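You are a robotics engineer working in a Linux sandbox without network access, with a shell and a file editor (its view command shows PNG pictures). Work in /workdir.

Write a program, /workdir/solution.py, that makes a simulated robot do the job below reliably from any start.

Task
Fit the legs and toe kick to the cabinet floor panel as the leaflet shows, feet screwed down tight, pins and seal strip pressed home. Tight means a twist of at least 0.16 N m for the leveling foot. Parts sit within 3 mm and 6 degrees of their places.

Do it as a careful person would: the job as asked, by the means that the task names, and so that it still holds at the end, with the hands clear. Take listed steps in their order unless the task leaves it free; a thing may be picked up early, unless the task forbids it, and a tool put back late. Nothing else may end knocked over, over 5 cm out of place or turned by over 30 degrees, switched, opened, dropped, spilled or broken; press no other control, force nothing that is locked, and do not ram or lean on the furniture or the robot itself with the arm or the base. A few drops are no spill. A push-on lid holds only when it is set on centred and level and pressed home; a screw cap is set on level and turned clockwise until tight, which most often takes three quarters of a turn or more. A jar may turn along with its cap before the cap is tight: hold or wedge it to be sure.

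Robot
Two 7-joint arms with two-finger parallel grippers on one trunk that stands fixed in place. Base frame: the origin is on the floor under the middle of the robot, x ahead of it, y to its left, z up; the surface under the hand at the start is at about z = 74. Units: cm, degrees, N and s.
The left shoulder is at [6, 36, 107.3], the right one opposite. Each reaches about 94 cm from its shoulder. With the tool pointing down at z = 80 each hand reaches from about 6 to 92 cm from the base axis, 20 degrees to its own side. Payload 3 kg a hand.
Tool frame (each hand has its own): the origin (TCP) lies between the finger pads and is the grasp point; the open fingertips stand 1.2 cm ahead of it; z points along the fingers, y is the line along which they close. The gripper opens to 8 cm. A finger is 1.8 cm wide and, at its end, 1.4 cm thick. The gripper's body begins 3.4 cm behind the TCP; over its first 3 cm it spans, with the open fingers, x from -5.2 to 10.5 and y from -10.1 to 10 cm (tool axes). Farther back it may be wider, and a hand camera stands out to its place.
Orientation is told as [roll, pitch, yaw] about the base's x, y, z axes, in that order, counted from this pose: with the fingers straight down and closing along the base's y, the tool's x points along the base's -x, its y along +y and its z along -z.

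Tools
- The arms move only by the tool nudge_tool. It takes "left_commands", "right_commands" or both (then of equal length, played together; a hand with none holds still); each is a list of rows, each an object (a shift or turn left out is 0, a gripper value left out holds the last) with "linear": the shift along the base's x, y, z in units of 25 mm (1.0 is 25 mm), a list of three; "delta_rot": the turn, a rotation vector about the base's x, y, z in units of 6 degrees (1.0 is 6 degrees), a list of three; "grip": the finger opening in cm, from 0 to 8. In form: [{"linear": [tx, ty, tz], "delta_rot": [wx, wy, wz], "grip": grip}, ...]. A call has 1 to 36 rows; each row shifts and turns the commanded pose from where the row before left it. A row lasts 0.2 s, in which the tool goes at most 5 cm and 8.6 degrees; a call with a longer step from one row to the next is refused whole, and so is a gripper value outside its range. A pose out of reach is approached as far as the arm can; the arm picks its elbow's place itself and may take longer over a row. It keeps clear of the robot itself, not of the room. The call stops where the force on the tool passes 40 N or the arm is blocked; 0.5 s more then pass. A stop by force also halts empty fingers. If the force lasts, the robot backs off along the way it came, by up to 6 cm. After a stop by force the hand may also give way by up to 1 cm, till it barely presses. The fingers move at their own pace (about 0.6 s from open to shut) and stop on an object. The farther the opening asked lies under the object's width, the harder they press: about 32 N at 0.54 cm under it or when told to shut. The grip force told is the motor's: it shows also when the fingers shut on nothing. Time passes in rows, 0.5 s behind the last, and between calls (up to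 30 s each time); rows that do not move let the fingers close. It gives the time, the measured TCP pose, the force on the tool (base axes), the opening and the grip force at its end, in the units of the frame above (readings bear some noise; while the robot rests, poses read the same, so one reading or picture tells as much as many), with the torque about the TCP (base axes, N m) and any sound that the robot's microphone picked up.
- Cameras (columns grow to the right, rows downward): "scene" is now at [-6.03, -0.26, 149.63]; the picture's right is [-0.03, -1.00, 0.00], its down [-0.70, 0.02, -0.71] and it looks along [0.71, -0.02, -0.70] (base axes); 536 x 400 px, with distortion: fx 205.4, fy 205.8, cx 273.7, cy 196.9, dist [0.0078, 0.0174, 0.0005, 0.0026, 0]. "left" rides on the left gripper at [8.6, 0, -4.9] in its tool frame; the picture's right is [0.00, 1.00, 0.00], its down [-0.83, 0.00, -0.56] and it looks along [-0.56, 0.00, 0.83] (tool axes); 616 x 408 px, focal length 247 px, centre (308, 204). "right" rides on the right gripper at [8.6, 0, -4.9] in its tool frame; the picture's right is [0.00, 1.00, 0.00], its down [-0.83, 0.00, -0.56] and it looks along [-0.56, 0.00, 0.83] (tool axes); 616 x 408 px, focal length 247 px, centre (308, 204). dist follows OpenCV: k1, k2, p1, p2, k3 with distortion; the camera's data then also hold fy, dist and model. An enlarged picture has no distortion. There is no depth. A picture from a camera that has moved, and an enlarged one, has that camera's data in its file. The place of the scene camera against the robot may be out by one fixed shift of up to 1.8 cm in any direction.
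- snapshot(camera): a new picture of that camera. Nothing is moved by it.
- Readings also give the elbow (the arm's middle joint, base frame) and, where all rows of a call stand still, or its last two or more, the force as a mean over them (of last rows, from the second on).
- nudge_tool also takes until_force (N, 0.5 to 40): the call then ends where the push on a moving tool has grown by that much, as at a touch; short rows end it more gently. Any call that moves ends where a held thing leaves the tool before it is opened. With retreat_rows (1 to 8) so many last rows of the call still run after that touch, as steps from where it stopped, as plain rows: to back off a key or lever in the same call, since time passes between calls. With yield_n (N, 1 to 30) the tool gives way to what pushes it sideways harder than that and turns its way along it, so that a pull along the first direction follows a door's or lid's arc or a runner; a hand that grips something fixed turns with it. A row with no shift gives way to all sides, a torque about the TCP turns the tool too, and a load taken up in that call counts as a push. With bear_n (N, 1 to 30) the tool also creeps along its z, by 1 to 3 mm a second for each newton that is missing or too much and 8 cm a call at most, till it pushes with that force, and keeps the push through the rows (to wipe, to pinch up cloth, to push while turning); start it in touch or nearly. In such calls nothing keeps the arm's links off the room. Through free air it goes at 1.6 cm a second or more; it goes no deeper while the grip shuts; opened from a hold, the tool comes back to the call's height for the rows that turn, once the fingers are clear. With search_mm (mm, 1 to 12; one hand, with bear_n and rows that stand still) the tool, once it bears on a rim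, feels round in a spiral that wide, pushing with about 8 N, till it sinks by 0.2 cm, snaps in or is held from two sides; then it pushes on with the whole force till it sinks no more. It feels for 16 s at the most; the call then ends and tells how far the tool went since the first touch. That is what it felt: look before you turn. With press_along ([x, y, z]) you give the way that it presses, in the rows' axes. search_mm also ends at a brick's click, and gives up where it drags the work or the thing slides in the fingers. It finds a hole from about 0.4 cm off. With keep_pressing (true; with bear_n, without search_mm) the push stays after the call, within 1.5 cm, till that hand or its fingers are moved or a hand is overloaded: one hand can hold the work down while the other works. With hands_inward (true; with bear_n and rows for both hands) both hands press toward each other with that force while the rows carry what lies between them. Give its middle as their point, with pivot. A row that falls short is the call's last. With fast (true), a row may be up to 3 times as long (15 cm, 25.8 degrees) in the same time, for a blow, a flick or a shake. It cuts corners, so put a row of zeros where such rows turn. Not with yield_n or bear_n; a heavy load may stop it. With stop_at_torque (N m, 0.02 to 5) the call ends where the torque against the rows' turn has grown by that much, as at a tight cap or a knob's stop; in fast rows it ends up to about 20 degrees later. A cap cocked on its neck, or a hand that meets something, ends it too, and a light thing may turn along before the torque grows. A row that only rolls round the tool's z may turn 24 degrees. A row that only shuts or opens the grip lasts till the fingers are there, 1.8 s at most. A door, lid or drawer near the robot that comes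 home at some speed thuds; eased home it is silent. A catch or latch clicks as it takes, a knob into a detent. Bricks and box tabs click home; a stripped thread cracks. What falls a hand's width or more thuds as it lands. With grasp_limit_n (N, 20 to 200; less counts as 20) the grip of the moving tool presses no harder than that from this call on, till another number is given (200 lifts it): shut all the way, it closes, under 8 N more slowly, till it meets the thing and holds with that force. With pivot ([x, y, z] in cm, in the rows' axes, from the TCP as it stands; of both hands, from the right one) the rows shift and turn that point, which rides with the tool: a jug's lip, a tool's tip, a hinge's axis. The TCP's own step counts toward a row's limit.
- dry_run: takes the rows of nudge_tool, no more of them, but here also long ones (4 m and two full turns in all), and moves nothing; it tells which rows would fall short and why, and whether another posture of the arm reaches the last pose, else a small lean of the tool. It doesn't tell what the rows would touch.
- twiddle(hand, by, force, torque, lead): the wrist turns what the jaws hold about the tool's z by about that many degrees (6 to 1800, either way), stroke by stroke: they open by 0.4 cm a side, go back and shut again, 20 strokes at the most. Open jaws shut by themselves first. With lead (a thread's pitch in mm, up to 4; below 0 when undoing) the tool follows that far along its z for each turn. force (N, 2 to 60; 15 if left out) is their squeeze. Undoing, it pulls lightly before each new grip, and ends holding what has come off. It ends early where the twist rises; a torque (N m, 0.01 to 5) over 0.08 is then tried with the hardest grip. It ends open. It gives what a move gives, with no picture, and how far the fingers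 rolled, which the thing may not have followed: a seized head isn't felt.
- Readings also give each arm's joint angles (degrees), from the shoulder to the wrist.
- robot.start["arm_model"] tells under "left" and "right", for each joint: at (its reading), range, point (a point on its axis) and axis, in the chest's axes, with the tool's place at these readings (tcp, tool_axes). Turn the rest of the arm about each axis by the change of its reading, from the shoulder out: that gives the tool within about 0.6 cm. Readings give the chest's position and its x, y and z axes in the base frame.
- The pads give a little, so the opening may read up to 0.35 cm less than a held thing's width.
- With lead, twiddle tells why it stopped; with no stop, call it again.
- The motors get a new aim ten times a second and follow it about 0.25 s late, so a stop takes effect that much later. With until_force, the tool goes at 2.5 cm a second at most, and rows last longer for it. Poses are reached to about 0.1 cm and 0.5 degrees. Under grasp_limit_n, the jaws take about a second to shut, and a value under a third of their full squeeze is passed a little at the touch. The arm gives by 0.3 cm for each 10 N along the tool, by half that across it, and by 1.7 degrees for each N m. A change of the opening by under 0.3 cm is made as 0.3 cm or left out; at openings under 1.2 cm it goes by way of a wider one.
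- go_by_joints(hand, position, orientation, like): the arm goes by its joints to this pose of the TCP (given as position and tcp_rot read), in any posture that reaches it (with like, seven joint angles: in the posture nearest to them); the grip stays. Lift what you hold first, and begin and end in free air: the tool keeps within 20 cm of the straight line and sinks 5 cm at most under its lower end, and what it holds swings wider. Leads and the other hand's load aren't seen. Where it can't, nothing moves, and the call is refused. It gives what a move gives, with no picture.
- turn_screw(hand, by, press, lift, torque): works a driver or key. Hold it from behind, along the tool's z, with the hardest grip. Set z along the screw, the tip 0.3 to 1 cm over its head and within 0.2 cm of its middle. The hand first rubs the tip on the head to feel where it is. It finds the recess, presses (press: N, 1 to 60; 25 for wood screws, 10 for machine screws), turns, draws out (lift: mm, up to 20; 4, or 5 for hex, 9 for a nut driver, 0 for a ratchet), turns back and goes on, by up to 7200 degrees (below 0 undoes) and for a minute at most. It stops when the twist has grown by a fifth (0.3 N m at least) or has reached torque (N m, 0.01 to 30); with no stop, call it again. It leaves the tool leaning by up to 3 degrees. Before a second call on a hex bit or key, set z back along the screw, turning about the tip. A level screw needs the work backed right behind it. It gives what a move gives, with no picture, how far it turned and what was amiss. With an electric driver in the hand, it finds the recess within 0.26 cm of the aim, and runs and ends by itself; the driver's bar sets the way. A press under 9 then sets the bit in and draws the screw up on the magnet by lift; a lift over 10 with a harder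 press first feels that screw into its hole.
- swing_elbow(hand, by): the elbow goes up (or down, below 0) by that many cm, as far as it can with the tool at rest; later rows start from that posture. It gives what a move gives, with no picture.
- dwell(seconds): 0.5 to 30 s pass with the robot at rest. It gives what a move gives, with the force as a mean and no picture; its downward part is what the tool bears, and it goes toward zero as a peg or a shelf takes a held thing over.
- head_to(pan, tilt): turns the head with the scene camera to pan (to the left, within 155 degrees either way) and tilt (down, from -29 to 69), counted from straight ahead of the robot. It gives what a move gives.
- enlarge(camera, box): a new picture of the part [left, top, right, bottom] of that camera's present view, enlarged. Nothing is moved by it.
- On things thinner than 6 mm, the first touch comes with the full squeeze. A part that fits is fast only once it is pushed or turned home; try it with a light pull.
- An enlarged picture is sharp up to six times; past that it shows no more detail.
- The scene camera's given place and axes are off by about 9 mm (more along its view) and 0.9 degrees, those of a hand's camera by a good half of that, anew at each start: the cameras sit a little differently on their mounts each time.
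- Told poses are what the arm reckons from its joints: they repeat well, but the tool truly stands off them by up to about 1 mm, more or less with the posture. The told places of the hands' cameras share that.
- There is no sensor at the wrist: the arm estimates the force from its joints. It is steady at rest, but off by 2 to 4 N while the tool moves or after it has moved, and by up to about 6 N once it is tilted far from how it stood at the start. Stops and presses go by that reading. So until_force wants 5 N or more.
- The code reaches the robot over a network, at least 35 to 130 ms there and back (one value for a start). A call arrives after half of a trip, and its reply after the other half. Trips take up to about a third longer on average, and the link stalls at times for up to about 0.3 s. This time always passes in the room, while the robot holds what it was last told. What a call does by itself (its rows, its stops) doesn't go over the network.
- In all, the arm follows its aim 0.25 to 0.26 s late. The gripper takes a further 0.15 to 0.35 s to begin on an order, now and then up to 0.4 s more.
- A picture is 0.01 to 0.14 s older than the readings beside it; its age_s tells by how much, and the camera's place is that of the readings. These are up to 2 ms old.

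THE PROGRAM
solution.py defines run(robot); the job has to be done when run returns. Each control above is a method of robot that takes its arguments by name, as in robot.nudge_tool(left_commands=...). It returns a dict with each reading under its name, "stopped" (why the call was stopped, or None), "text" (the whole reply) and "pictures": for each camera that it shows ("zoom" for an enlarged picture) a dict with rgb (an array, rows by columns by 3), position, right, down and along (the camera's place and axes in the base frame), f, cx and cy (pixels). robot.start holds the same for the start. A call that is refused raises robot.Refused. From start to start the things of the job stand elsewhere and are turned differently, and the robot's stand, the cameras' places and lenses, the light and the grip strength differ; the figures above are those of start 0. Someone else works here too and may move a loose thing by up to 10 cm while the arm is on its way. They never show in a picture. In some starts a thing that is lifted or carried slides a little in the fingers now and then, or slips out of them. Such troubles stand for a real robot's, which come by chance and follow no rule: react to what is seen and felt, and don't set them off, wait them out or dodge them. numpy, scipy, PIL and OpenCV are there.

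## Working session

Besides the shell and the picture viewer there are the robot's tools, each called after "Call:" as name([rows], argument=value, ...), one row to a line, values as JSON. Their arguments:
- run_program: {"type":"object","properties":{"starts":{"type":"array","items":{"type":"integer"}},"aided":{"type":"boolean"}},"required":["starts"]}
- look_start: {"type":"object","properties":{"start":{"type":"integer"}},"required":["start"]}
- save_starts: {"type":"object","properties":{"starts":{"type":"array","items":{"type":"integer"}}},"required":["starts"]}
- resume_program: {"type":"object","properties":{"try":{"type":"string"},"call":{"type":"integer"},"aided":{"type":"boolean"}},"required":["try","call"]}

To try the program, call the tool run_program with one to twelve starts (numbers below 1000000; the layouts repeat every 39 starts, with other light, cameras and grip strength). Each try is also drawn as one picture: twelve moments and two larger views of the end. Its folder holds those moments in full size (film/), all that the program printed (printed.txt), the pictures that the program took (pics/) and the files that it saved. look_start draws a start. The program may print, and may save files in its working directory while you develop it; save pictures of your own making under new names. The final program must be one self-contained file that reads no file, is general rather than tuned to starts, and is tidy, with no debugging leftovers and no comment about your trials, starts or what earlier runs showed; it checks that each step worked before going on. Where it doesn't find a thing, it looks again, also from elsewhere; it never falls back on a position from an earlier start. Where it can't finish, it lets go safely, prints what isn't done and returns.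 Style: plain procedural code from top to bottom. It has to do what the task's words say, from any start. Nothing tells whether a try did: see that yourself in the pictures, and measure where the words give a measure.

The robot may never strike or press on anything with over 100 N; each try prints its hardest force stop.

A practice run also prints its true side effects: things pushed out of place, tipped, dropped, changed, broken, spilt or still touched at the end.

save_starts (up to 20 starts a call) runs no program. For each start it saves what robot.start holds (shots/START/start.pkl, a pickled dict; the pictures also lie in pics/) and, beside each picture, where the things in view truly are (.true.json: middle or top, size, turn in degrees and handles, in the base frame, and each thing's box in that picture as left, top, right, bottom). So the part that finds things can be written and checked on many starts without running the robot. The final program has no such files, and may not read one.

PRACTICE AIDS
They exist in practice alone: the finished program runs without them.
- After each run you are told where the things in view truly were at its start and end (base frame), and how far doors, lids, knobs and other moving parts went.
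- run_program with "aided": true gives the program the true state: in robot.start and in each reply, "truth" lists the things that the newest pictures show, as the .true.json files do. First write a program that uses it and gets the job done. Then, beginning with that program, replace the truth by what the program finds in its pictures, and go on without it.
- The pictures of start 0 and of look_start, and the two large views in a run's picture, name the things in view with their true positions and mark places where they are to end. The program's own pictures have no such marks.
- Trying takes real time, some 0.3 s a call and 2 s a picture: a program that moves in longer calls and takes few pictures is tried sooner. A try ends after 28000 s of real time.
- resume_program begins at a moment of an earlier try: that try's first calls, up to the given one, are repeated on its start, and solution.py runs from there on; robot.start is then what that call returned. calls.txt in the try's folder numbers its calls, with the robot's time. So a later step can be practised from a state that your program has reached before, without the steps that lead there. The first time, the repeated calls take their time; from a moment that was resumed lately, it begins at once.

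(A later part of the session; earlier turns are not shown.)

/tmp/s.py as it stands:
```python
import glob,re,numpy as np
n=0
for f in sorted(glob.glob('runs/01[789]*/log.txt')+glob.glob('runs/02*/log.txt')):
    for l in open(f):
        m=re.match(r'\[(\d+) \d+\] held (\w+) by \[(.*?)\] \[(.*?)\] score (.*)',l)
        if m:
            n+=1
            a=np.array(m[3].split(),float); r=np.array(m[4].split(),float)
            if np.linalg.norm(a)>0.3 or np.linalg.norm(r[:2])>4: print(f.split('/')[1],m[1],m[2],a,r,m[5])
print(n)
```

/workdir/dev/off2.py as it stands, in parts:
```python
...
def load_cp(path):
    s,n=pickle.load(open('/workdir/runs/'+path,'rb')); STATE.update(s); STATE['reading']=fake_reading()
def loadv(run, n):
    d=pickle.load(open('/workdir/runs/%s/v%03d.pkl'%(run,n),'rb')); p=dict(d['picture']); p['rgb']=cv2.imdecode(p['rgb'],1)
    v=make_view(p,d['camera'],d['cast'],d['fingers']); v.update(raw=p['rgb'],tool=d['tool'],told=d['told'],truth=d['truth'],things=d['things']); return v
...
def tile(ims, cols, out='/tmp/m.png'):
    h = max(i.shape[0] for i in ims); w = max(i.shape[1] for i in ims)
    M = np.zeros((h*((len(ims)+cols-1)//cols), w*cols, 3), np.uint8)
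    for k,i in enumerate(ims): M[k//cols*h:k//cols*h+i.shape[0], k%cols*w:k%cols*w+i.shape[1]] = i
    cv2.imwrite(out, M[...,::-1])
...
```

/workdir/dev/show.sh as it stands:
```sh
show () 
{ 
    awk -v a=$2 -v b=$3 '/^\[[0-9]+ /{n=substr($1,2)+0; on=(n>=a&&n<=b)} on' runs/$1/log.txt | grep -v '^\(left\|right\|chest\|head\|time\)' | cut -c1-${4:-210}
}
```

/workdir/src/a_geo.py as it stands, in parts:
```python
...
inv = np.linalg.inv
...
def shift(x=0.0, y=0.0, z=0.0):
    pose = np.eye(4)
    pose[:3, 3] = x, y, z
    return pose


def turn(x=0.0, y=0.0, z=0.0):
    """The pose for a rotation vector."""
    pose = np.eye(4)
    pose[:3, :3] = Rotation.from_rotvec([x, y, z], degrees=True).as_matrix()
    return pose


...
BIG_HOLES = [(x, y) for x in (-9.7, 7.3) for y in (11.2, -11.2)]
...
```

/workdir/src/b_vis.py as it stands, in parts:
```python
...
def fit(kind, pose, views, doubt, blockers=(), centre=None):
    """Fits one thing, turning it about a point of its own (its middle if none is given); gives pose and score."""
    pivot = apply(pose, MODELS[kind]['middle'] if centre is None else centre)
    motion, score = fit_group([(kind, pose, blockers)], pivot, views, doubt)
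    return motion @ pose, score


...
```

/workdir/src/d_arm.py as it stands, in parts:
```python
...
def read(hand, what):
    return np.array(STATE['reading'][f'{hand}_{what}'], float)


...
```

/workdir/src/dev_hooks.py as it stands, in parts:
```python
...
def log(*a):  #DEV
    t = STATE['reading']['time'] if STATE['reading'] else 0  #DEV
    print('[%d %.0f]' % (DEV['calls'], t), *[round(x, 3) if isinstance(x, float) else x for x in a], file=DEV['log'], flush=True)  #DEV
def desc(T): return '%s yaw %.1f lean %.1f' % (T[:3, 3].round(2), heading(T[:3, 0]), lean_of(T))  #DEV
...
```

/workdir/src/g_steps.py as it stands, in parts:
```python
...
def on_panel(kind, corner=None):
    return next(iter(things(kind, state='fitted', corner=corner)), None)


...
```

```bash
cd /workdir; . dev/show.sh; show 023_start130 59 90 200; grep -h 'spin ' runs/023*/log.txt runs/019*/log.txt | awk '{print $4}' | sort -n | tr '\n' ' '
```

```text
[59 143]     . l 5  [59.7  11.96 82.35] [   0.4   -0.4 -106.4] F [ 0.   0.4 -1.3] g 4.96 0.2 q [  0  32  24 118 -21  34 -68] 
[60 143]     view 25 left 247.0
[60 143] refit work by [ 0.064 -0.01  -0.039] [ 0.  0. -0.] score 0.671
[60 143] in place socket 0 [-0.02  0.01  0.04] yaw -0.2 lean 0.1 score 0.672 None
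[60 143] CHECKPOINT socket1_0 call 60
[60 143] choose socket left cost 0.466 [57.1 38.4 78.6 63.3  0.  -0.   0. ] [  59.2  -10.4   77.8 -121.6    0.    -0.     0. ] open 5.55 at [0. 0. 2.]
[61 150]     . l 25  [57.06 38.3  82.99] [ 0.  -0.1 63. ] F [-0.7  0.9 -0.3] g 5.56 0.0 q [  9  19 -10 135   8  26  55] 
[62 150]     view 26 left 247.0
[62 150] refit socket by [-0.062  0.039 -0.035] [-0.2 -0.   0.1] score 0.586
[63 152]     . l 3 {'until_force': 12} [56.98 38.49 80.18] [-0.1 -0.1 62.9] F [-0.1  1.8  1.3] g 5.56 0.1 q [  8  24  -9 134   9  23  54] 
[64 153]     . l 4 {'until_force': 10} [57.05 38.5  78.59] [-0.1 -0.2 63. ] F [-0.4  0.5  0.8] g 5.56 0.0 q [  7  26  -8 134  10  21  53] 
[65 155]     . l 1  [57.06 38.44 78.6 ] [-0.1 -0.2 63. ] F [-0.3  1.   0.8] g 4.06 36.4 q [  7  26  -8 134  10  21  53] 
[66 156]     . l 4  [56.97 38.49 81.1 ] [ 0.  -0.2 63. ] F [ 0.2  1.1 -0.4] g 4.06 35.8 q [  8  22 -10 134   9  24  54] 
[67 163]     . l 28  [ 59.19 -10.54  80.7 ] [   0.    -0.2 -121.6] F [ 0.2  0.2 -0.4] g 4.04 36.0 q [ 20  52  26  86 -27  49 -66] 
[68 163]     view 27 left 247.0
[68 163] held socket by [-0.02   0.034  0.34 ] [ 0.2 -2.  -1.4] score 0.566
[68 163] refit work by [-0.098 -0.103 -0.048] [ 0.   0.  -0.1] score 0.813
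[69 164]     . l 1 {'until_force': 12} [ 59.12 -10.44  79.93] [  -0.1    1.7 -123.7] F [0.3 0.6 0.2] g 4.04 35.8 q [ 21  52  25  86 -29  49 -66] 
[70 165]     . l 2 {'until_force': 10} [ 59.08 -10.52  79.57] [  -0.1    1.7 -123.7] F [ 0.2  0.9 -0.7] g 4.04 35.9 q [ 22  53  25  85 -29  49 -66] 
[71 166]     . l 7 {'until_force': 9} [ 59.09 -10.54  79.32] [  -0.1    1.7 -123.7] F [0.3 0.4 0.5] g 4.04 36.2 q [ 22  53  25  85 -29  49 -66] {'stopped': 'stopped in row 5 (left hand): FORCE'}
[71 166] lowered [ 0.015 -0.056  1.181] [ 0.2  0.2 -0.3]
[72 170]     . l 5 {'bear_n': 10, 'search_mm': 4, 'press_along': [0, 0, -1]} [ 59.28 -10.42  78.2 ] [   0.1    1.8 -123.6] F [0.2 1.6 2.1] g 4.04 36.1 q [ 22  54  24  85 -29  48 -66] {'stopped': 'stop
[72 170] searched [0.205 0.064 0.061]
[73 171]     . l 1  [ 59.27 -10.42  78.19] [   0.1    1.8 -123.6] F [0.2 1.2 0.7] g 4.94 0.1 q [ 22  54  24  85 -29  48 -66] 
[74 173]     . l 5  [ 59.33 -10.41  82.71] [   0.1    1.8 -123.6] F [ 0.   0.9 -0.7] g 4.94 0.1 q [ 21  49  26  86 -28  51 -67] 
[75 173]     view 28 left 247.0
[75 173] refit work by [0.101 0.172 0.078] [ 0.  -0.   0.5] score 0.613
[75 173] in place socket 1 [-0.    0.   -0.01] yaw -0.4 lean 0.1 score 0.647 None
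[75 173] CHECKPOINT socket2_0 call 75
[76 177]     . l 10  [59.74 12.05 82.35] [  0.3   0.  -90.3] F [-0.2  0.8  0.8] g 5.84 0.1 q [  3  31  21 118 -20  34 -53] 
[77 177]     view 29 left 247.0
[77 177] refit work by [-0.021 -0.078 -0.024] [ 0.   0.  -0.4] score 0.609
[78 180]     . l 5 {'until_force': 12} [59.8  11.96 77.79] [  0.3   0.  -90.3] F [-0.3  1.1  0.3] g 5.84 0.1 q [  5  37  18 116 -22  30 -51] 
[79 184]     . r 19  [ 59.24 -10.37  82.31] [ -0.2   0.  -45. ] F [0.3 1.  0.5] g 5.8 0.0 q [ 13  30  13 118 -12  34  79] 
[80 184]     view 30 right 247.0
[80 184] refit work by [ 0.055  0.076 -0.019] [0.  0.  0.2] score 0.579
[81 187]     . r 5 {'until_force': 12} [ 59.24 -10.31  77.74] [ -0.2   0.  -45. ] F [1.1 1.2 0.6] g 5.8 0.1 q [ 14  36  11 116 -13  29  80] 
[82 188]     . l 1  [59.81 11.97 77.79] [  0.3   0.  -90. ] F [-0.4  0.7 -0.1] g 4.08 36.1 q [  5  37  18 116 -22  30 -51] 
[83 194]     . l 24  [52.93 11.24 77.83] [  0.4   0.1 -88.9] F [3.2 2.6 1. ] g 4.08 35.7 q [  8  30  18 129 -24  24 -44] 
[84 195]     . l 1  [52.82 11.22 77.8 ] [  0.2   0.1 -88.6] F [ 0.6  1.3 -1.6] g 5.6 0.0 q [  8  30  18 129 -23  24 -44] 
[85 196]     . l 4  [52.81 11.3  84.73] [  0.1   0.2 -88.5] F [ 0.3  1.6 -1.1] g 5.6 0.0 q [  3  21  24 131 -16  31 -49] 
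[86 200]     . r 18  [ 47.92 -37.97 103.12] [-0.1  0.2  0. ] F [ 0.5  0.5 -0.3] g 5.62 0.0 q [  0 -19  -3 145  -1  54  -2] 
[87 200]     view 31 left 247.0
[87 200] refit work by [-0.04  -0.047  0.019] [ 0.   0.  -0.4] score 0.632
[87 200] choose socket left cost 0.019 [ 65.8  27.5  78.6 -56.7   0.   -0.    0. ] [ 69.9  11.1  77.8 -60.4   0.   -0.    0. ] open 5.55 at [0. 0. 2.]
[88 203]     . l 9  [65.84 27.46 83.14] [  0.   -0.1 -56.6] F [-0.3  1.6  0.6] g 5.6 0.1 q [ -5  31  13 115 -11  36 -41] 
[89 203]     view 32 left 247.0
[89 203] refit socket by [ 0.017 -0.079  0.077] [ 0.2 -0.1  0. ] score 0.553
[90 205]     . l 3 {'until_force': 12} [65.72 27.34 80.21] [  0.   -0.1 -56.7] F [-0.8  0.5  0.4] g 5.6 0.1 q [ -4  34  12 114 -12  33 -40] 
-51.658 -50.53 -49.927 -49.817 -48.36 -47.825 -47.61 -18.179 -15.362 -15.291 -15.165 -14.961 -14.939 -14.291 -13.184 -12.414 -12.055 -8.999 -8.027 -7.908 -7.495 -5.08 -4.67 -2.109 -1.685 -1.341 -0.836 -0.727 -0.694 -0.668 -0.59 -0.532 -0.489 -0.422 -0.421 -0.418 -0.411 -0.407 -0.386 -0.369 -0.363 -0.297 -0.256 -0.232 -0.219 -0.21 -0.093 -0.048 0.095 0.099 0.113 0.149 0.168 0.191 0.204 0.245 0.308 0.362 0.402 0.488 0.623 0.634 0.783 0.814 0.963 1.022 1.061 1.147 1.166 1.26 1.431 1.769 1.885 1.895 1.954 2.166 2.196 2.268 2.277 2.523 2.763 3.211 5.666 8.052 11.059 13.544 13.608 14.31 14.47 14.693 14.912 14.981 15.391 16.264 
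```

```bash
cd /workdir; . dev/show.sh; show 023_start130 143 152 200;  show 023_start130 361 374 200; grep -vE '^\[[0-9 ]+\]     (\.|view)' runs/023_start130/log.txt | sed -n '/CHECKPOINT leg1_0/,/CHECKPOINT leg0/p' | cut -c1-200 | head -120
```

```text
[143 291]     view 42 left 247.0
[143 291] held pin by [-0.054  0.017  0.012] [-0.1 -0.7 -0.6] score 0.649
[143 291] in place socket 1 [ 0.04 -0.08  0.01] yaw 47.4 lean 0.3 score 0.61 None
[143 291] refit work by [ 0.1   -0.002 -0.024] [ 0.   0.  -0.2] score 0.533
[143 291] in place socket 1 [ 0.03 -0.02  0.05] yaw 47.6 lean 0.3 score 0.607 None
[144 296]     . l 3 {'until_force': 12} [50.32 -9.27 80.43] [ -0.3   0.7 -90.8] F [-0.3  1.4  0.2] g 1.38 36.2 q [ 25  40  22 106 -23  39 -31] 
[145 296]     . l 2 {'until_force': 10} [50.43 -9.29 79.83] [ -0.4   0.7 -90.8] F [-0.5  0.4  0.8] g 1.38 36.1 q [ 25  41  22 105 -23  39 -31] 
[146 298]     . l 8 {'until_force': 9} [50.47 -9.4  79.34] [ -0.1   0.6 -90.8] F [ 0.6  1.7 -0.4] g 1.38 36.2 q [ 25  42  21 105 -23  38 -30] {'stopped': 'stopped in row 6 (left hand): FORCE'}
[146 298] spin -47.61 lowered [ 0.082 -0.111  1.678]
[147 299]     . l 2 {'until_force': 12} [50.59 -9.16 79.45] [ -0.2   0.6 -90.8] F [ 0.1  0.  -1.2] g 1.38 35.6 q [ 25  41  21 105 -23  38 -31] 
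[148 300]     . l 6 {'until_force': 9} [50.61 -9.33 79.32] [ -0.1   0.6 -90.8] F [0.5 0.7 1. ] g 1.38 35.3 q [ 25  42  21 105 -23  38 -30] {'stopped': 'stopped in row 4 (left hand): FORCE'}
[148 300] poked [ 0.042 -0.041  1.658]
[149 301]     . l 2 {'until_force': 12} [50.46 -9.02 79.48] [ -0.1   0.6 -90.8] F [-0.3  1.5 -0.5] g 1.38 35.9 q [ 25  41  21 106 -23  38 -30] 
[150 303]     . l 7 {'until_force': 9} [50.41 -9.08 79.36] [ -0.1   0.6 -90.8] F [-0.3  0.9 -0.2] g 1.38 35.9 q [ 25  41  21 106 -23  38 -30] {'stopped': 'stopped in row 4 (left hand): FORCE'}
[150 303] poked [-0.068  0.053  1.698]
[151 304]     . l 2 {'until_force': 12} [50.28 -9.09 79.54] [ -0.1   0.6 -90.8] F [0.4 1.4 0.7] g 1.38 36.0 q [ 25  41  21 106 -23  38 -30] 
[152 305]     . l 7 {'until_force': 9} [50.28 -9.12 79.38] [ -0.2   0.6 -90.8] F [ 1.3  0.8 -0.2] g 1.38 35.9 q [ 25  41  21 106 -23  38 -30] {'stopped': 'stopped in row 4 (left hand): FORCE'}
[152 305] poked [-0.018  0.013  1.718]
[361 600]     view 60 left 247.0
[361 600] held pin by [-0.008  0.     0.094] [-0.2 -1.3  0.1] score 0.582
[361 600] in place socket 1 [-0.18 -0.13  0.09] yaw 51.8 lean 0.2 score 0.563 None
[361 600] refit work by [ 0.119 -0.271 -0.023] [0.  0.  0.1] score 0.488
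[361 600] in place socket 1 [-0.   -0.01  0.01] yaw 51.7 lean 0.2 score 0.575 None
[362 604]     . l 1 {'until_force': 12} [50.2  -9.53 80.54] [  0.1   1.2 -89.8] F [ 0.   1.6 -0.8] g 1.36 35.8 q [ 34  38  13 106 -15  38 -34] 
[363 605]     . l 2 {'until_force': 10} [50.22 -9.6  80.05] [  0.1   1.2 -89.8] F [-1.   0.7 -0.1] g 1.36 35.5 q [ 34  39  13 106 -15  38 -34] 
[364 607]     . l 8 {'until_force': 9} [50.26 -9.7  79.34] [  0.1   1.2 -89.8] F [-0.7  1.5  1.1] g 1.36 36.3 q [ 34  40  13 105 -15  37 -34] {'stopped': 'stopped in row 7 (left hand): FORCE'}
[364 607] spin -51.658 lowered [ 0.019 -0.131  1.491]
[365 610]     . l 14 {'until_force': 12} [52.99 -8.06 79.44] [  0.1   1.2 -89.8] F [-1.   0.9 -0.9] g 1.36 35.7 q [ 31  41  12 103 -15  38 -37] 
[366 612]     . l 6 {'until_force': 9} [53.06 -8.11 78.61] [  0.    1.2 -89.8] F [ 1.2  0.8 -4.8] g 1.36 35.6 q [ 32  42  12 103 -15  38 -37] {'stopped': 'stopped in row 6 (left hand): FORCE'}
[366 612] poked [0.004 0.074 0.761]
[367 613]     . l 1  [53.07 -8.12 78.62] [  0.1   1.2 -89.8] F [0.7 1.4 0.5] g 2.26 0.0 q [ 32  42  12 103 -15  38 -37] 
[368 615]     . l 5  [53.11 -8.15 83.27] [  0.1   1.2 -89.8] F [ 0.   1.4 -0.4] g 2.26 0.0 q [ 30  37  14 104 -14  42 -38] 
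[369 616]     . l 1  [53.12 -8.15 83.27] [  0.    1.2 -89.8] F [-0.1  1.3 -0.5] g 0.0 28.2 q [ 30  37  14 104 -14  42 -38] 
[370 617]     . l 2  [52.98 -8.3  81.23] [  0.    0.2 -89.3] F [ 0.4  0.6 -0.1] g 0.0 27.8 q [ 30  39  14 104 -14  39 -37] 
[371 618]     . l 4 {'until_force': 10} [53.07 -8.26 79.8 ] [  0.    0.1 -89.3] F [0.  0.8 1.4] g 0.0 28.5 q [ 31  41  13 104 -14  38 -37] 
[372 622]     . l 15 {'until_force': 24} [53.11 -8.39 78.79] [ -0.1   0.2 -89.3] F [-1.3  0.8  0.8] g 0.0 28.4 q [ 31  42  13 103 -15  37 -37] {'stopped': 'stopped in row 15 (left hand): FORCE', 'hear
[372 622] pressed 24 0.094
[373 623]     . l 1  [53.04 -8.08 81.14] [ -0.1   0.2 -89.8] F [ 0.7 -0.1 -0.6] g 0.0 27.8 q [ 30  39  14 104 -14  39 -38] 
[374 623]     view 61 left 247.0
[374 623] refit work by [-0.108  0.164  0.079] [ 0.   0.  -0.2] score 0.425
[374 623] in place pin 1 [-0.02 -0.15 -0.07] yaw -14.6 lean 0.0 score 0.792 None
[374 623] CHECKPOINT pin2_0 call 374
[374 623] choose pin left cost 0.443 [ 72.3  34.8  78.  -60.8   0.   -0.    0. ] [ 69.9   7.2  78.2 -89.8   0.   -0.    0. ] open 2.9 at [0.  0.  1.4]
[440 728] CHECKPOINT leg1_0 call 440
[440 728] choose leg left cost 0.642 [ 87.2  34.4  80.2 -24.3  -4.1  -9.1   0. ] [  53.2  -11.8   82.5 -104.5   -9.7    2.5    0. ] open 4.6 at [0.  0.  6.2]
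[442 732] refit leg by [ 0.154  0.098 -0.024] [-0.1 -0.2  1.9] score 0.547
[448 744] held leg by [ 0.068  0.024 -0.109] [ 0.1 -0.8  0.1] score 0.531
[448 744] refit work by [ 0.061 -0.129  0.066] [-0.  -0.  -0.1] score 0.387
[451 748] lowered [ 0.018 -0.006  1.713] [-0.2 -0.2 -0. ]
[452 765] searched [-0.072 -0.046  1.693]
[455 767] held leg by [ 0.036 -0.002 -0.025] [ 0.2  0.1 -1.6] score 0.547
[455 767] refit work by [-0.116  0.042  0.059] [0.  0.  0.2] score 0.382
[458 770] lowered [ 0.006 -0.097  1.674] [-0.3 -0.1  0.1]
[459 788] searched [-0.014 -0.047  1.664]
[462 790] held leg by [ 0.01  -0.024 -0.035] [-0.3  0.3 -0.4] score 0.52
[462 790] refit work by [ 0.114 -0.032 -0.02 ] [-0.  -0.  -0.3] score 0.413
[465 794] lowered [ 0.043 -0.095  1.706] [ 0.1 -0.   0.1]
[466 811] searched [ 0.033 -0.055  1.716]
[475 827] refit work by [ 0.057  0.016 -0.171] [-0.  -0.   0.1] score 0.475
[475 827] in place socket 1 [0.05 0.05 0.1 ] yaw 56.9 lean 0.2 score 0.697 None
[475 827] TROUBLE the leg did not go into its place
[476 832] CHECKPOINT leg1_1 call 476
[482 845] refit work by [-0.109  0.126  0.016] [0. 0. 0.] score 0.494
[482 845] stage one [('[63.46  0.09 75.73] yaw 28.4 lean 0.1', 0.7), ('[63.45  0.06 75.05] yaw 26.7 lean 0.2', 0.44)]
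[482 845] search leg 23 [('[63.46  0.09 75.73] yaw 28.4 lean 0.1', 0.7), ('[63.41  0.04 74.45] yaw 23.0 lean 0.6', 0.39), ('[63.45  0.02 73.52] yaw 32.9 lean 0.6', 0.35), ('[69.04 -6.8  85.38] yaw -17
[482 845] found again leg [63.46  0.09 75.73] yaw 28.4 lean 0.1 0.7 None
[482 845] choose leg left cost 0.043 [63.5  0.1 81.9 43.4  0.1 -0.1  0. ] [ 53.2 -11.7  82.4  15.4   0.   -0.    0. ] open 4.6 at [0.  0.  6.2]
[484 863] refit leg by [-0.039 -0.012  0.061] [ 0.2 -0.3  2.8] score 0.675
[488 869] TROUBLE the leg slipped out of the fingers
[489 871] CHECKPOINT leg1_2 call 489
[495 881] refit work by [-0.002 -0.001  0.03 ] [0. 0. 0.] score 0.478
[495 881] stage one [('[63.43  0.31 75.79] yaw 23.6 lean 0.4', 0.72), ('[63.39  0.29 75.13] yaw 22.7 lean 0.4', 0.43)]
[495 881] search leg 26 [('[63.43  0.31 75.79] yaw 23.0 lean 0.4', 0.72), ('[63.37  0.31 74.47] yaw 22.1 lean 0.2', 0.39), ('[63.41  0.33 73.54] yaw 32.6 lean 0.2', 0.37), ('[61.86  0.15 77.38] yaw 89
[495 881] found again leg [63.43  0.31 75.79] yaw 23.0 lean 0.4 0.718 None
[495 881] choose leg left cost 0.112 [63.4  0.3 82.  -7.  -0.1 -0.4  0. ] [ 53.2 -11.7  82.4 -29.6   0.   -0.    0. ] open 4.6 at [0.  0.  6.2]
[497 901] refit leg by [-0.051  0.021 -0.026] [-0.   0.3 -0.5] score 0.72
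[503 910] held leg by [-0.082  0.007  0.032] [-0.  -0.   0.3] score 0.515
[503 910] refit work by [ 0.102 -0.068 -0.028] [-0. -0. -0.] score 0.507
[506 914] lowered [ 0.043 -0.014  1.697] [-0.3 -0.2 -0.1]
[507 931] searched [-0.007 -0.004  1.657]
[509 932] held leg by [-0.04   0.026 -0.019] [ 0.  -2.   2.4] score 0.525
[509 932] refit work by [-0.098 -0.043  0.042] [-0. -0.  0.] score 0.514
[512 936] lowered [ 0.086 -0.073  1.674] [ 0.2 -0.1  0.1]
[513 954] searched [-0.004 -0.043  1.654]
[516 955] held leg by [-0.019  0.007  0.002] [-0.1 -1.2  3.5] score 0.526
[516 955] refit work by [ 0.044  0.034 -0.02 ] [-0. -0. -0.] score 0.506
[519 960] lowered [-0.01  -0.045  1.681] [-0.3 -0.1 -0.1]
[520 977] searched [-0.03  -0.055  1.671]
[529 992] refit work by [ 0.004 -0.035 -0.018] [ 0. -0. -0.] score 0.494
[529 992] in place socket 1 [0.05 0.08 0.08] yaw 66.7 lean 0.2 score 0.69 None
[529 992] TROUBLE the leg did not go into its place
[530 997] CHECKPOINT leg1_3 call 530
[536 1010] refit work by [-0.071  0.102  0.004] [-0.  0. -0.] score 0.504
[536 1010] stage one [('[63.43 -0.05 75.72] yaw 28.2 lean 0.2', 0.69), ('[63.39 -0.06 75.02] yaw 24.3 lean 0.3', 0.44)]
[536 1010] search leg 23 [('[63.43 -0.05 75.72] yaw 28.1 lean 0.2', 0.69), ('[63.39 -0.09 74.58] yaw 22.2 lean 0.5', 0.39), ('[63.38 -0.06 73.49] yaw 33.3 lean 0.4', 0.37), ('[67.58  3.65 78.2 ] yaw -
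[536 1010] found again leg [63.43 -0.05 75.72] yaw 28.1 lean 0.2 0.692 None
[536 1010] choose leg left cost 0.203 [ 63.4  -0.1  81.9 -61.9   0.1  -0.2   0. ] [ 53.2 -11.7  82.4 -89.7   0.   -0.    0. ] open 4.6 at [0.  0.  6.2]
[538 1031] refit leg by [ 0.005 -0.037  0.067] [-0.4  0.1 -0.1] score 0.718
[544 1040] held leg by [-0.     0.004 -0.025] [ 0.1 -0.4 -0.2] score 0.589
[544 1040] refit work by [ 0.02  -0.059  0.112] [-0.  0. -0.] score 0.541
[547 1044] lowered [ 0.016 -0.001  1.691] [-0.2  0.1  0.5]
[548 1061] searched [ 0.096 -0.071  1.631]
[550 1062] held leg by [0.    0.042 0.054] [0.2 1.1 1.4] score 0.575
[550 1062] refit work by [ 0.052 -0.048 -0.074] [-0.  -0.   0.2] score 0.433
[553 1066] lowered [ 0.071 -0.065  1.691] [ 0.4  0.1 -0.2]
[554 1073] searched [0.001 0.075 0.011]
[557 1076] refit work by [-0.007  0.033  0.044] [-0.  -0.  -0.3] score 0.47
[557 1076] in place leg 1 [-0.01  0.   -0.  ] yaw -92.8 lean 0.3 score 0.654 None
[557 1076] CHECKPOINT leg0_0 call 557
```

```bash
cd /workdir; cat > /tmp/t.py <<'E'
exec(open('/workdir/dev/off2.py').read())
ims=[]
for n in (30,31,33,36,39,42):
    v=loadv('023_start130',n); ims.append(v['raw'])
tile(ims,3)
E
python3 /tmp/t.py; for r in runs/023_start* runs/019_start*; do echo $r $(grep -h 'spin ' $r/log.txt | awk '{print $4}' | head -4) $(grep -E '^\[[0-9 ]+\]     \. [lr] 5 \{.until_force.: 12\} \[[0-9. -]+ 77\.[6-9]' $r/log.txt | head -2 | sed -E 's/.*\] \[([^]]*)\] F.*/\1/'); done
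```

```text
runs/023_start120 -0.532 13.608 0.204 -0.093 -0.1 0.1 -90.9 -0.2 0.1 -60.1
runs/023_start125 2.277 1.061 -4.67 -0.411 -0.3 0.1 -90.4 0.1 0.1 -45.1
runs/023_start130 0.168 -47.61 -47.825 -48.36 0.3 0. -90.3 -0.2 0. -45.
runs/023_start20 0.963 2.166 1.431 -0.836 0.2 -0.2 -90.3 0.1 0. -45.7
runs/023_start21 2.763 1.147 -0.727 -0.421 -0.3 -0.2 -70.1 0. 0.1 -60.8
runs/023_start22 -0.232 -7.495 0.362 -0.418 -0.1 -0.1 -90.6 -0.1 0. -60.6
runs/023_start23 14.47 -8.999 -0.59 0.191 -0.2 -0.2 -90.3 0.2 0. 119.1
runs/023_start24 0.113 -7.908 -0.668 0.149 -0.2 -0.2 -90.4 -0.1 0.1 -45.8
runs/023_start25 0.814 -2.109 -8.027 5.666 0. 0. -110.1 0. -0.1 -45.
runs/023_start26 1.166 -13.184 0.095 -18.179 0.2 -0.3 -90.2 0. -0.1 -45.7
runs/019_start12 15.391 1.769 -14.939 14.31 0.1 0. -90.1 0.3 -0.1 119.7
runs/019_start13 16.264 2.196 2.523 -0.048 -0.1 -0.1 -90.9 0.1 0.1 -44.9
runs/019_start15 -12.055 -14.291 -1.341 0.245 0.2 -0.2 -110.4 0.2 0. -45.9
runs/019_start19 1.26 3.211 -0.369 2.268 0.3 -0.1 -90.1 0.2 -0.1 -60.1
runs/019_start3 -0.407 14.981 -0.422 -0.363 0.1 0.2 -90.4 -0.2 0.1 -60.
runs/019_start39 -0.694 1.022 -0.297 -0.21 0.2 0.2 -70.1 0. -0.1 -44.8
runs/019_start40 -0.386 -0.489 -15.165 -1.685 -0.1 -0.1 -90.2 0. -0.1 -45.1
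runs/019_start45 -0.256 -15.291 1.954 14.912 -0.4 0. -91.1 -0.2 -0.1 -45.2
runs/019_start50 0.634 0.783 -12.414 14.693 0.1 0. -90.1 0. 0.1 -45.
runs/019_start7 8.052 -5.08 -14.961 0.488 -0.2 0.1 -90.9 0.1 0.2 -45.1
runs/019_start8 11.059 13.544 0.099 0.308 0. 0.1 -110.4 0. 0.3 -45.
runs/019_start9 0.402 0.623 -0.219 -15.362 -0.5 0.1 -70.7 0. 0. -45.4
```

View /tmp/m.png

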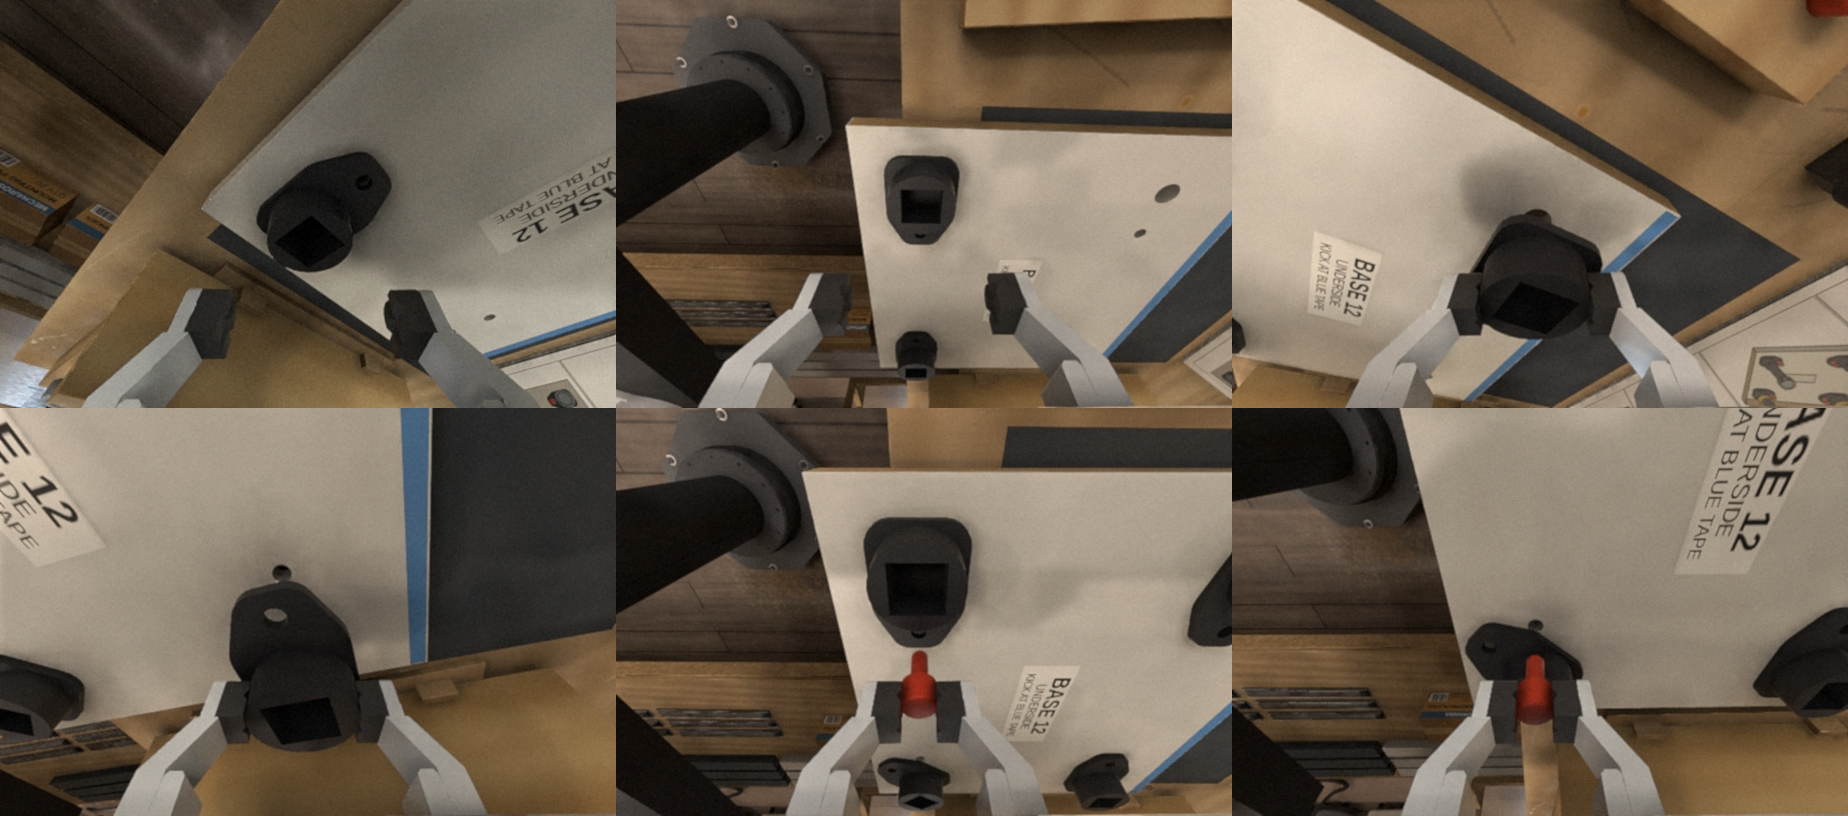

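```bash
cd /workdir; cat > /tmp/t.py <<'E'
import re,glob
for r in sorted(glob.glob('/workdir/runs/023_start*')+glob.glob('/workdir/runs/019_start*')):
    d={}
    held=[]
    for l in open(r+'/log.txt'):
        m=re.match(r'\[(\d+) (\d+)\] in place socket (\d) .* yaw (\S+) lean',l)
        if m: d.setdefault(m[3],[]).append(float(m[4]))
        m=re.match(r'\[(\d+) (\d+)\] held socket by \[.*\] \[(.*)\] score',l)
        if m: held.append(float(m[3].split()[2]))
    print(r[-12:], {k:v[:2] for k,v in d.items()}, held)
E
python3 /tmp/t.py; cat > /tmp/t2.py <<'E'
exec(open('/workdir/dev/off2.py').read())
load_cp('023_start130/cp_pin0_0.pkl')
s=on_panel('socket',1)
for n in range(28,44):
    v=loadv('023_start130',n); P=[t for t in v['things'] if t['kind']=='panel'][0]['pose']
    place=P@shift(*BIG_HOLES[1])@turn(z=90)
    r=max((fit('socket',place@turn(z=a),[v],[.2,.2,.1,.2,.2,6],()) for a in range(-20,70,10)),key=lambda f:f[1])
    print(n, desc(inv(place)@r[0]), round(r[1],2))
E
python3 /tmp/t2.py
```

```text
/019_start12 {'0': [0.1, -15.3], '1': [-0.5, -1.5], '2': [0.2, 14.9], '3': [-0.1, -14.3]} [-0.5, -0.1, -0.2, 2.4]
/019_start13 {'0': [0.3, -16.2], '1': [0.6, -2.1], '2': [-0.3, -2.5], '3': [-0.2, 0.1]} [0.0, -0.0, -0.5, 0.2]
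/019_start15 {'0': [0.3, 11.8], '1': [-0.5, 14.6], '2': [0.3, 1.2], '3': [-0.1, 0.0]} [-0.1, 0.1, -0.5, 0.1]
/019_start19 {'0': [-0.1, -1.1], '1': [-0.2, -3.2], '2': [0.5, 0.6], '3': [0.2, -2.2]} [-0.2, 0.5, -0.3, 0.0]
s/019_start3 {'0': [0.2, -0.0], '1': [-0.3, -14.9], '2': [0.3, 0.4], '3': [0.3, 0.6]} [-0.1, 0.1, -2.9, 0.2]
/019_start39 {'0': [0.3, 0.3], '1': [-0.2, -1.0], '2': [0.1, 0.6], '3': [0.1, 0.1]} [0.0, 0.0, 0.1, -0.0]
/019_start40 {'0': [0.2, 0.1], '1': [0.6, 0.6], '2': [-0.3, 15.0], '3': [0.5, 1.9]} [0.2, 0.1, -0.4, 0.3]
/019_start45 {'0': [-0.2, 0.2], '1': [-0.2, 15.1], '2': [0.0, -1.8], '3': [0.3, -14.8]} [0.1, 0.2, -0.0, -2.0]
/019_start50 {'0': [-0.3, -0.7], '1': [0.4, -0.7], '2': [-0.4, 12.3], '3': [-0.1, -14.6]} [-0.2, 0.0, -0.3, 0.1]
s/019_start7 {'0': [-0.1, -8.3], '1': [0.2, 5.1], '2': [-0.1, 15.1], '3': [0.1, -0.4]} [0.1, 0.2, -0.3, 0.3]
s/019_start8 {'0': [-0.9, -10.5], '1': [0.2, -13.8], '2': [-0.3, 0.3], '3': [-0.2, -0.6]} [0.0, 0.1, -0.6, 0.6]
s/019_start9 {'0': [0.4, -0.4], '1': [0.3, -0.4], '2': [0.2, 0.1], '3': [0.2, 15.5]} [-0.1, 1.5, -0.0, 0.1]
023_start120 {'0': [-0.1, 5.2], '1': [-0.1, -13.3], '2': [-0.3, -0.2], '3': [-0.1, 0.4]} [-0.1, -0.3, -0.4, 0.1]
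023_start125 {'0': [-2.4, -2.4], '1': [0.0, -1.1], '2': [-0.0, 4.8], '3': [-0.0, 0.4]} [-0.0, 0.1, -0.2, 0.2]
023_start130 {'0': [-0.2, -0.1], '1': [-0.4, 47.4], '2': [-1.9, -1.8], '3': [-0.0, -1.9]} [0.1, -1.4, -0.4, 0.3]
/023_start20 {'0': [-0.3, -0.8], '1': [0.3, -2.1], '2': [-0.4, -1.5], '3': [0.3, 0.9]} [-0.0, 0.1, -0.4, 0.1]
/023_start21 {'0': [-2.1, -2.5], '1': [-0.5, -1.3], '2': [1.2, 0.7], '3': [0.6, 0.4]} [0.1, 1.2, 0.6, 0.1]
/023_start22 {'0': [0.2, 0.2], '1': [-0.3, 7.5], '2': [-0.5, -0.1], '3': [0.5, 0.5]} [0.1, 0.1, -0.5, -0.1]
/023_start23 {'0': [-0.2, -14.4], '1': [-0.3, 9.4], '2': [0.1, 4.1], '3': [-0.1, 0.3]} [0.7, 0.2, -0.2, -0.1]
/023_start24 {'0': [0.2, -0.2], '1': [0.4, 8.1], '2': [0.3, 0.7], '3': [0.1, 0.0]} [-0.4, 0.1, -0.3, -2.5]
/023_start25 {'0': [0.2, -0.9], '1': [-0.6, 2.4], '2': [-0.2, 8.3], '3': [-0.0, -5.7]} [0.0, 0.3, -1.0, 0.2]
/023_start26 {'0': [-0.4, -1.0], '1': [-0.0, 13.2], '2': [-0.0, -0.2], '3': [-0.1, 18.0]} [-0.4, 0.2, -0.2, 0.4]
28 [ 0.08 -0.17  0.05] yaw 0.0 lean 0.1 0.66
29 [-0.01  0.1  -0.05] yaw -0.8 lean 0.1 0.63
30 [ 0.01 -0.12 -0.05] yaw -0.3 lean 0.1 0.63
31 [-0.06  0.12 -0.05] yaw -0.4 lean 0.2 0.68
32 [ 0.12  0.   -0.01] yaw -0.2 lean 0.1 0.81
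33 [ 0.02 -0.09 -0.05] yaw 0.6 lean 0.1 0.75
34 [-0.16 -0.3   0.13] yaw 47.8 lean 0.0 0.59
35 [0. 0. 0.] yaw -20.0 lean 0.0 0.0
36 [ 0.02 -0.17  0.09] yaw 47.5 lean 0.1 0.66
37 [ 0.07 -0.2   0.11] yaw 47.1 lean 0.2 0.73
38 [-0.04  0.15 -0.07] yaw 48.1 lean 0.1 0.65
39 [0.01 0.06 0.06] yaw 47.2 lean 0.1 0.77
40 [0.06 0.05 0.02] yaw 46.0 lean 0.1 0.75
41 [0. 0. 0.] yaw -20.0 lean 0.0 0.0
42 [ 0.07 -0.08  0.04] yaw 47.5 lean 0.3 0.51
43 [-0.07 -0.04  0.03] yaw 48.1 lean 0.1 0.53
```

```bash
cd /workdir; grep -vE '^\[[0-9 ]+\]     (\.|view)' runs/023_start23/log.txt | grep -B12 -A42 -m1 'TROUBLE the leg slipped' | cut -c1-200; sed -n '/^def refit_group/,$p' src/b_vis.py
```

```text
[210 414] CHECKPOINT leg2_0 call 210
[210 414] choose leg left cost 1.077 [ 89.9  21.7  80.2  -3.4  -1.2 -20.    0. ] [ 69.6  11.1  82.4 -29.   -9.7 -17.5   0. ] open 4.6 at [0.  0.  6.2]
[211 414] dry every row is in reach
[213 418] refit leg by [-0.03  -0.259 -0.042] [-0.2 -0.2  3.9] score 0.628
[219 427] held leg by [-0.025 -0.047 -0.115] [ 0.1 -0.3 -0.8] score 0.641
[219 427] refit work by [ 0.192 -0.051  0.13 ] [-0.   0.   0.1] score 0.609
[222 432] lowered [-0.034 -0.063  0.002] [ 0.  -0.2 -0. ]
[225 435] refit work by [-0.025 -0.004 -0.055] [-0.  -0.   0.1] score 0.53
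[225 435] in place leg 2 [ 0.04  0.05 -0.07] yaw 88.4 lean 0.2 score 0.626 None
[225 435] CHECKPOINT leg1_0 call 225
[225 435] choose leg left cost 0.671 [ 88.2  36.6  80.2   3.3   0.6 -10.    0. ] [ 53.1 -11.7  82.5   1.2   0.2 -10.    0. ] open 4.6 at [0.  0.  6.2]
[227 439] refit leg by [ 0.174 -0.294 -0.055] [ 0.1 -0.3 -2.2] score 0.627
[232 450] TROUBLE the leg slipped out of the fingers
[233 450] CHECKPOINT leg1_1 call 233
[239 460] refit work by [ 0.006  0.098 -0.001] [-0.  -0.  -0.2] score 0.506
[239 460] stage one [('[77.71 15.87 75.69] yaw 123.8 lean 90.1', 0.68), ('[85.17 20.81 75.63] yaw -69.6 lean 88.7', 0.48)]
[239 460] search leg 39 [('[77.71 15.87 75.69] yaw 123.7 lean 90.0', 0.68), ('[85.17 20.8  75.62] yaw -58.0 lean 88.6', 0.48), ('[83.83 20.   75.89] yaw -56.0 lean 90.3', 0.46), ('[76.55 14.97 75.3 ] 
[239 460] found again leg [77.71 15.87 75.69] yaw 123.7 lean 90.0 0.683 None
[239 460] choose leg left cost 3.836 [82.9 19.3 75.7 33.5 -0.   0.   0. ] [65.3  1.9 77.4 46.8 -0.   0.   0. ] open 4.6 at [0.  0.  6.2]
[241 479] refit leg by [ 0.349 -0.164 -0.143] [ 2.2  1.4 -0.1] score 0.714
[249 495] CHECKPOINT leg1_2 call 249
[255 506] refit work by [-0.072  0.158 -0.104] [-0.   0.  -0.2] score 0.517
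[255 506] stage one [('[60.99 -2.76 77.29] yaw 138.0 lean 90.3', 0.78), ('[65.88  2.65 77.39] yaw 121.3 lean 92.3', 0.51)]
[255 506] search leg 19 [('[60.99 -2.76 77.29] yaw 137.9 lean 90.3', 0.78), ('[65.92  2.57 77.33] yaw -41.1 lean 91.6', 0.54), ('[59.89 -3.95 77.26] yaw -51.0 lean 90.2', 0.43), ('[62.31 -1.35 77.24] 
[255 506] found again leg [60.99 -2.76 77.29] yaw 137.9 lean 90.3 0.776 None
[255 506] choose leg left cost 4.596 [ 63.3  -0.3  78.   47.1 -25.8  24.    0. ] [ 52.3 -11.2  79.6 -16.7 -15.8 -52.7   0. ] open 4.6 at [-0.7   0.22  3.42]
[256 506] dry every row is in reach
[258 526] refit leg by [ 0.046  0.035 -0.038] [-0.1 -0.4 -0. ] score 0.823
[264 538] held leg by [ 0.034 -0.079  0.007] [0.6 0.2 0.4] score 0.591
[264 538] refit work by [ 0.062 -0.047  0.068] [-0.   0.  -0.2] score 0.497
[267 542] lowered [ 0.046 -0.023  0.051] [ 0.2  0.2 -0.1]
[270 546] refit work by [-0.079  0.007  0.031] [-0.  0. -0.] score 0.471
[270 546] in place leg 1 [-0.01  0.04  0.01] yaw -90.9 lean 0.3 score 0.586 None
[270 546] CHECKPOINT leg0_0 call 270
[270 546] choose leg left cost 1.906 [  93.8   35.    80.2 -173.9    3.7  -34.8    0. ] [  52.7   11.    82.5 -179.4    0.3  -35.     0. ] open 4.6 at [0.  0.  6.2]
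[270 546] unwind left [ 92.7  55.  -37.8 119.5  41.1 -24.7  18.5]
[273 553] dry every row is in reach
[276 561] refit leg by [ 0.087 -0.214  0.032] [-0.1  0.  -0.6] score 0.63
[282 571] held leg by [ 0.064 -0.065  0.073] [-0.4  0.   0. ] score 0.643
[282 571] refit work by [0.172 0.198 0.012] [-0.   0.   0.3] score 0.528
[285 575] lowered [-0.055 -0.051  1.696] [-0.3  0.2 -0.4]
[286 592] searched [0.025 0.069 1.476]
[289 594] held leg by [ 0.262  0.026 -0.154] [-0.  -9.   0.7] score 0.707
[289 594] refit work by [-0.031 -0.053  0.017] [-0.   0.   0.1] score 0.57
[292 598] lowered [-0.019 -0.077  1.833] [-0.  0. -0.]
[293 616] searched [0.051 0.493 1.853]
[295 617] held leg by [ 0.073 -0.056  0.043] [-0.1 -2.  -0.3] score 0.755
[295 617] refit work by [ 0.033 -0.134  0.009] [-0.  -0.   0.2] score 0.548
[298 621] lowered [ 0.089 -0.025  1.817] [-0.  -0.  -0.3]
[299 638] searched [0.089 0.025 1.767]
[304 648] unwind left [ 85.8  52.6 -52.7 108.6 -14.8  25.6 -85.6]
[310 661] refit work by [-0.107 -0.069 -0.082] [ 0. -0.  0.] score 0.461
[310 661] in place socket 0 [-0.04  0.06  0.14] yaw -1.2 lean 0.1 score 0.683 None
[310 661] TROUBLE the leg did not go into its place
[311 666] CHECKPOINT leg0_1 call 311
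def refit_group(group, pivot, views, doubt, starts, enough=1.0, axes=np.eye(3)):
    """Like fit_group; if the score is not enough, it also fits from other starts (a change and a doubt)."""
    motion, score = fit_group(group, pivot, views, doubt, axes)
    for change, doubt in starts if score < enough else []:
        moved = [(kind, change @ pose, blockers) for kind, pose, blockers in group]
        further, other = fit_group(moved, apply(change, pivot), views, doubt, axes)
        if other - 0.03 > score:
            motion, score = further @ change, other - 0.03
    return motion, score


def fit(kind, pose, views, doubt, blockers=(), centre=None):
    """Fits one thing, turning it about a point of its own (its middle if none is given); gives pose and score."""
    pivot = apply(pose, MODELS[kind]['middle'] if centre is None else centre)
    motion, score = fit_group([(kind, pose, blockers)], pivot, views, doubt)
    return motion @ pose, score


def edge_weight(kind, pose, views, blockers):
    return sum(contour(MODELS[kind], pose, view, blockers)[3].sum() for view in views)


def most_telling(kind, fits, views, blockers, chance):
    """Of rival fits (pose, score), the one that explains the most edges beyond chance; the first is preferred."""
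    explained = [(score - chance) * edge_weight(kind, pose, views, blockers) for pose, score in fits]
    explained[0] *= 1.03
    return fits[np.argmax(explained)]


def fit_closely(kind, pose, views, doubt, blockers=(), centre=None):
    """Like fit, but also tries the part slid along or spun round, and takes what explains the most edges."""
    first = fit(kind, pose, views, doubt, blockers, centre)
    if kind in LONG:
        changes = [shift(y=slide) for slide in np.arange(-12, 12.1, 0.75) if slide]
        doubt = [0.25, 0.25, 0.05, 0.2, 0.2, 0.3]
    else:
        changes = [turn(z=yaw) for yaw in range(8, SYMMETRY[kind], 8)]
    return most_telling(kind, [first] + [fit(kind, first[0] @ change, views, doubt, blockers, centre)
                                         for change in changes], views, blockers, 0.12)
```

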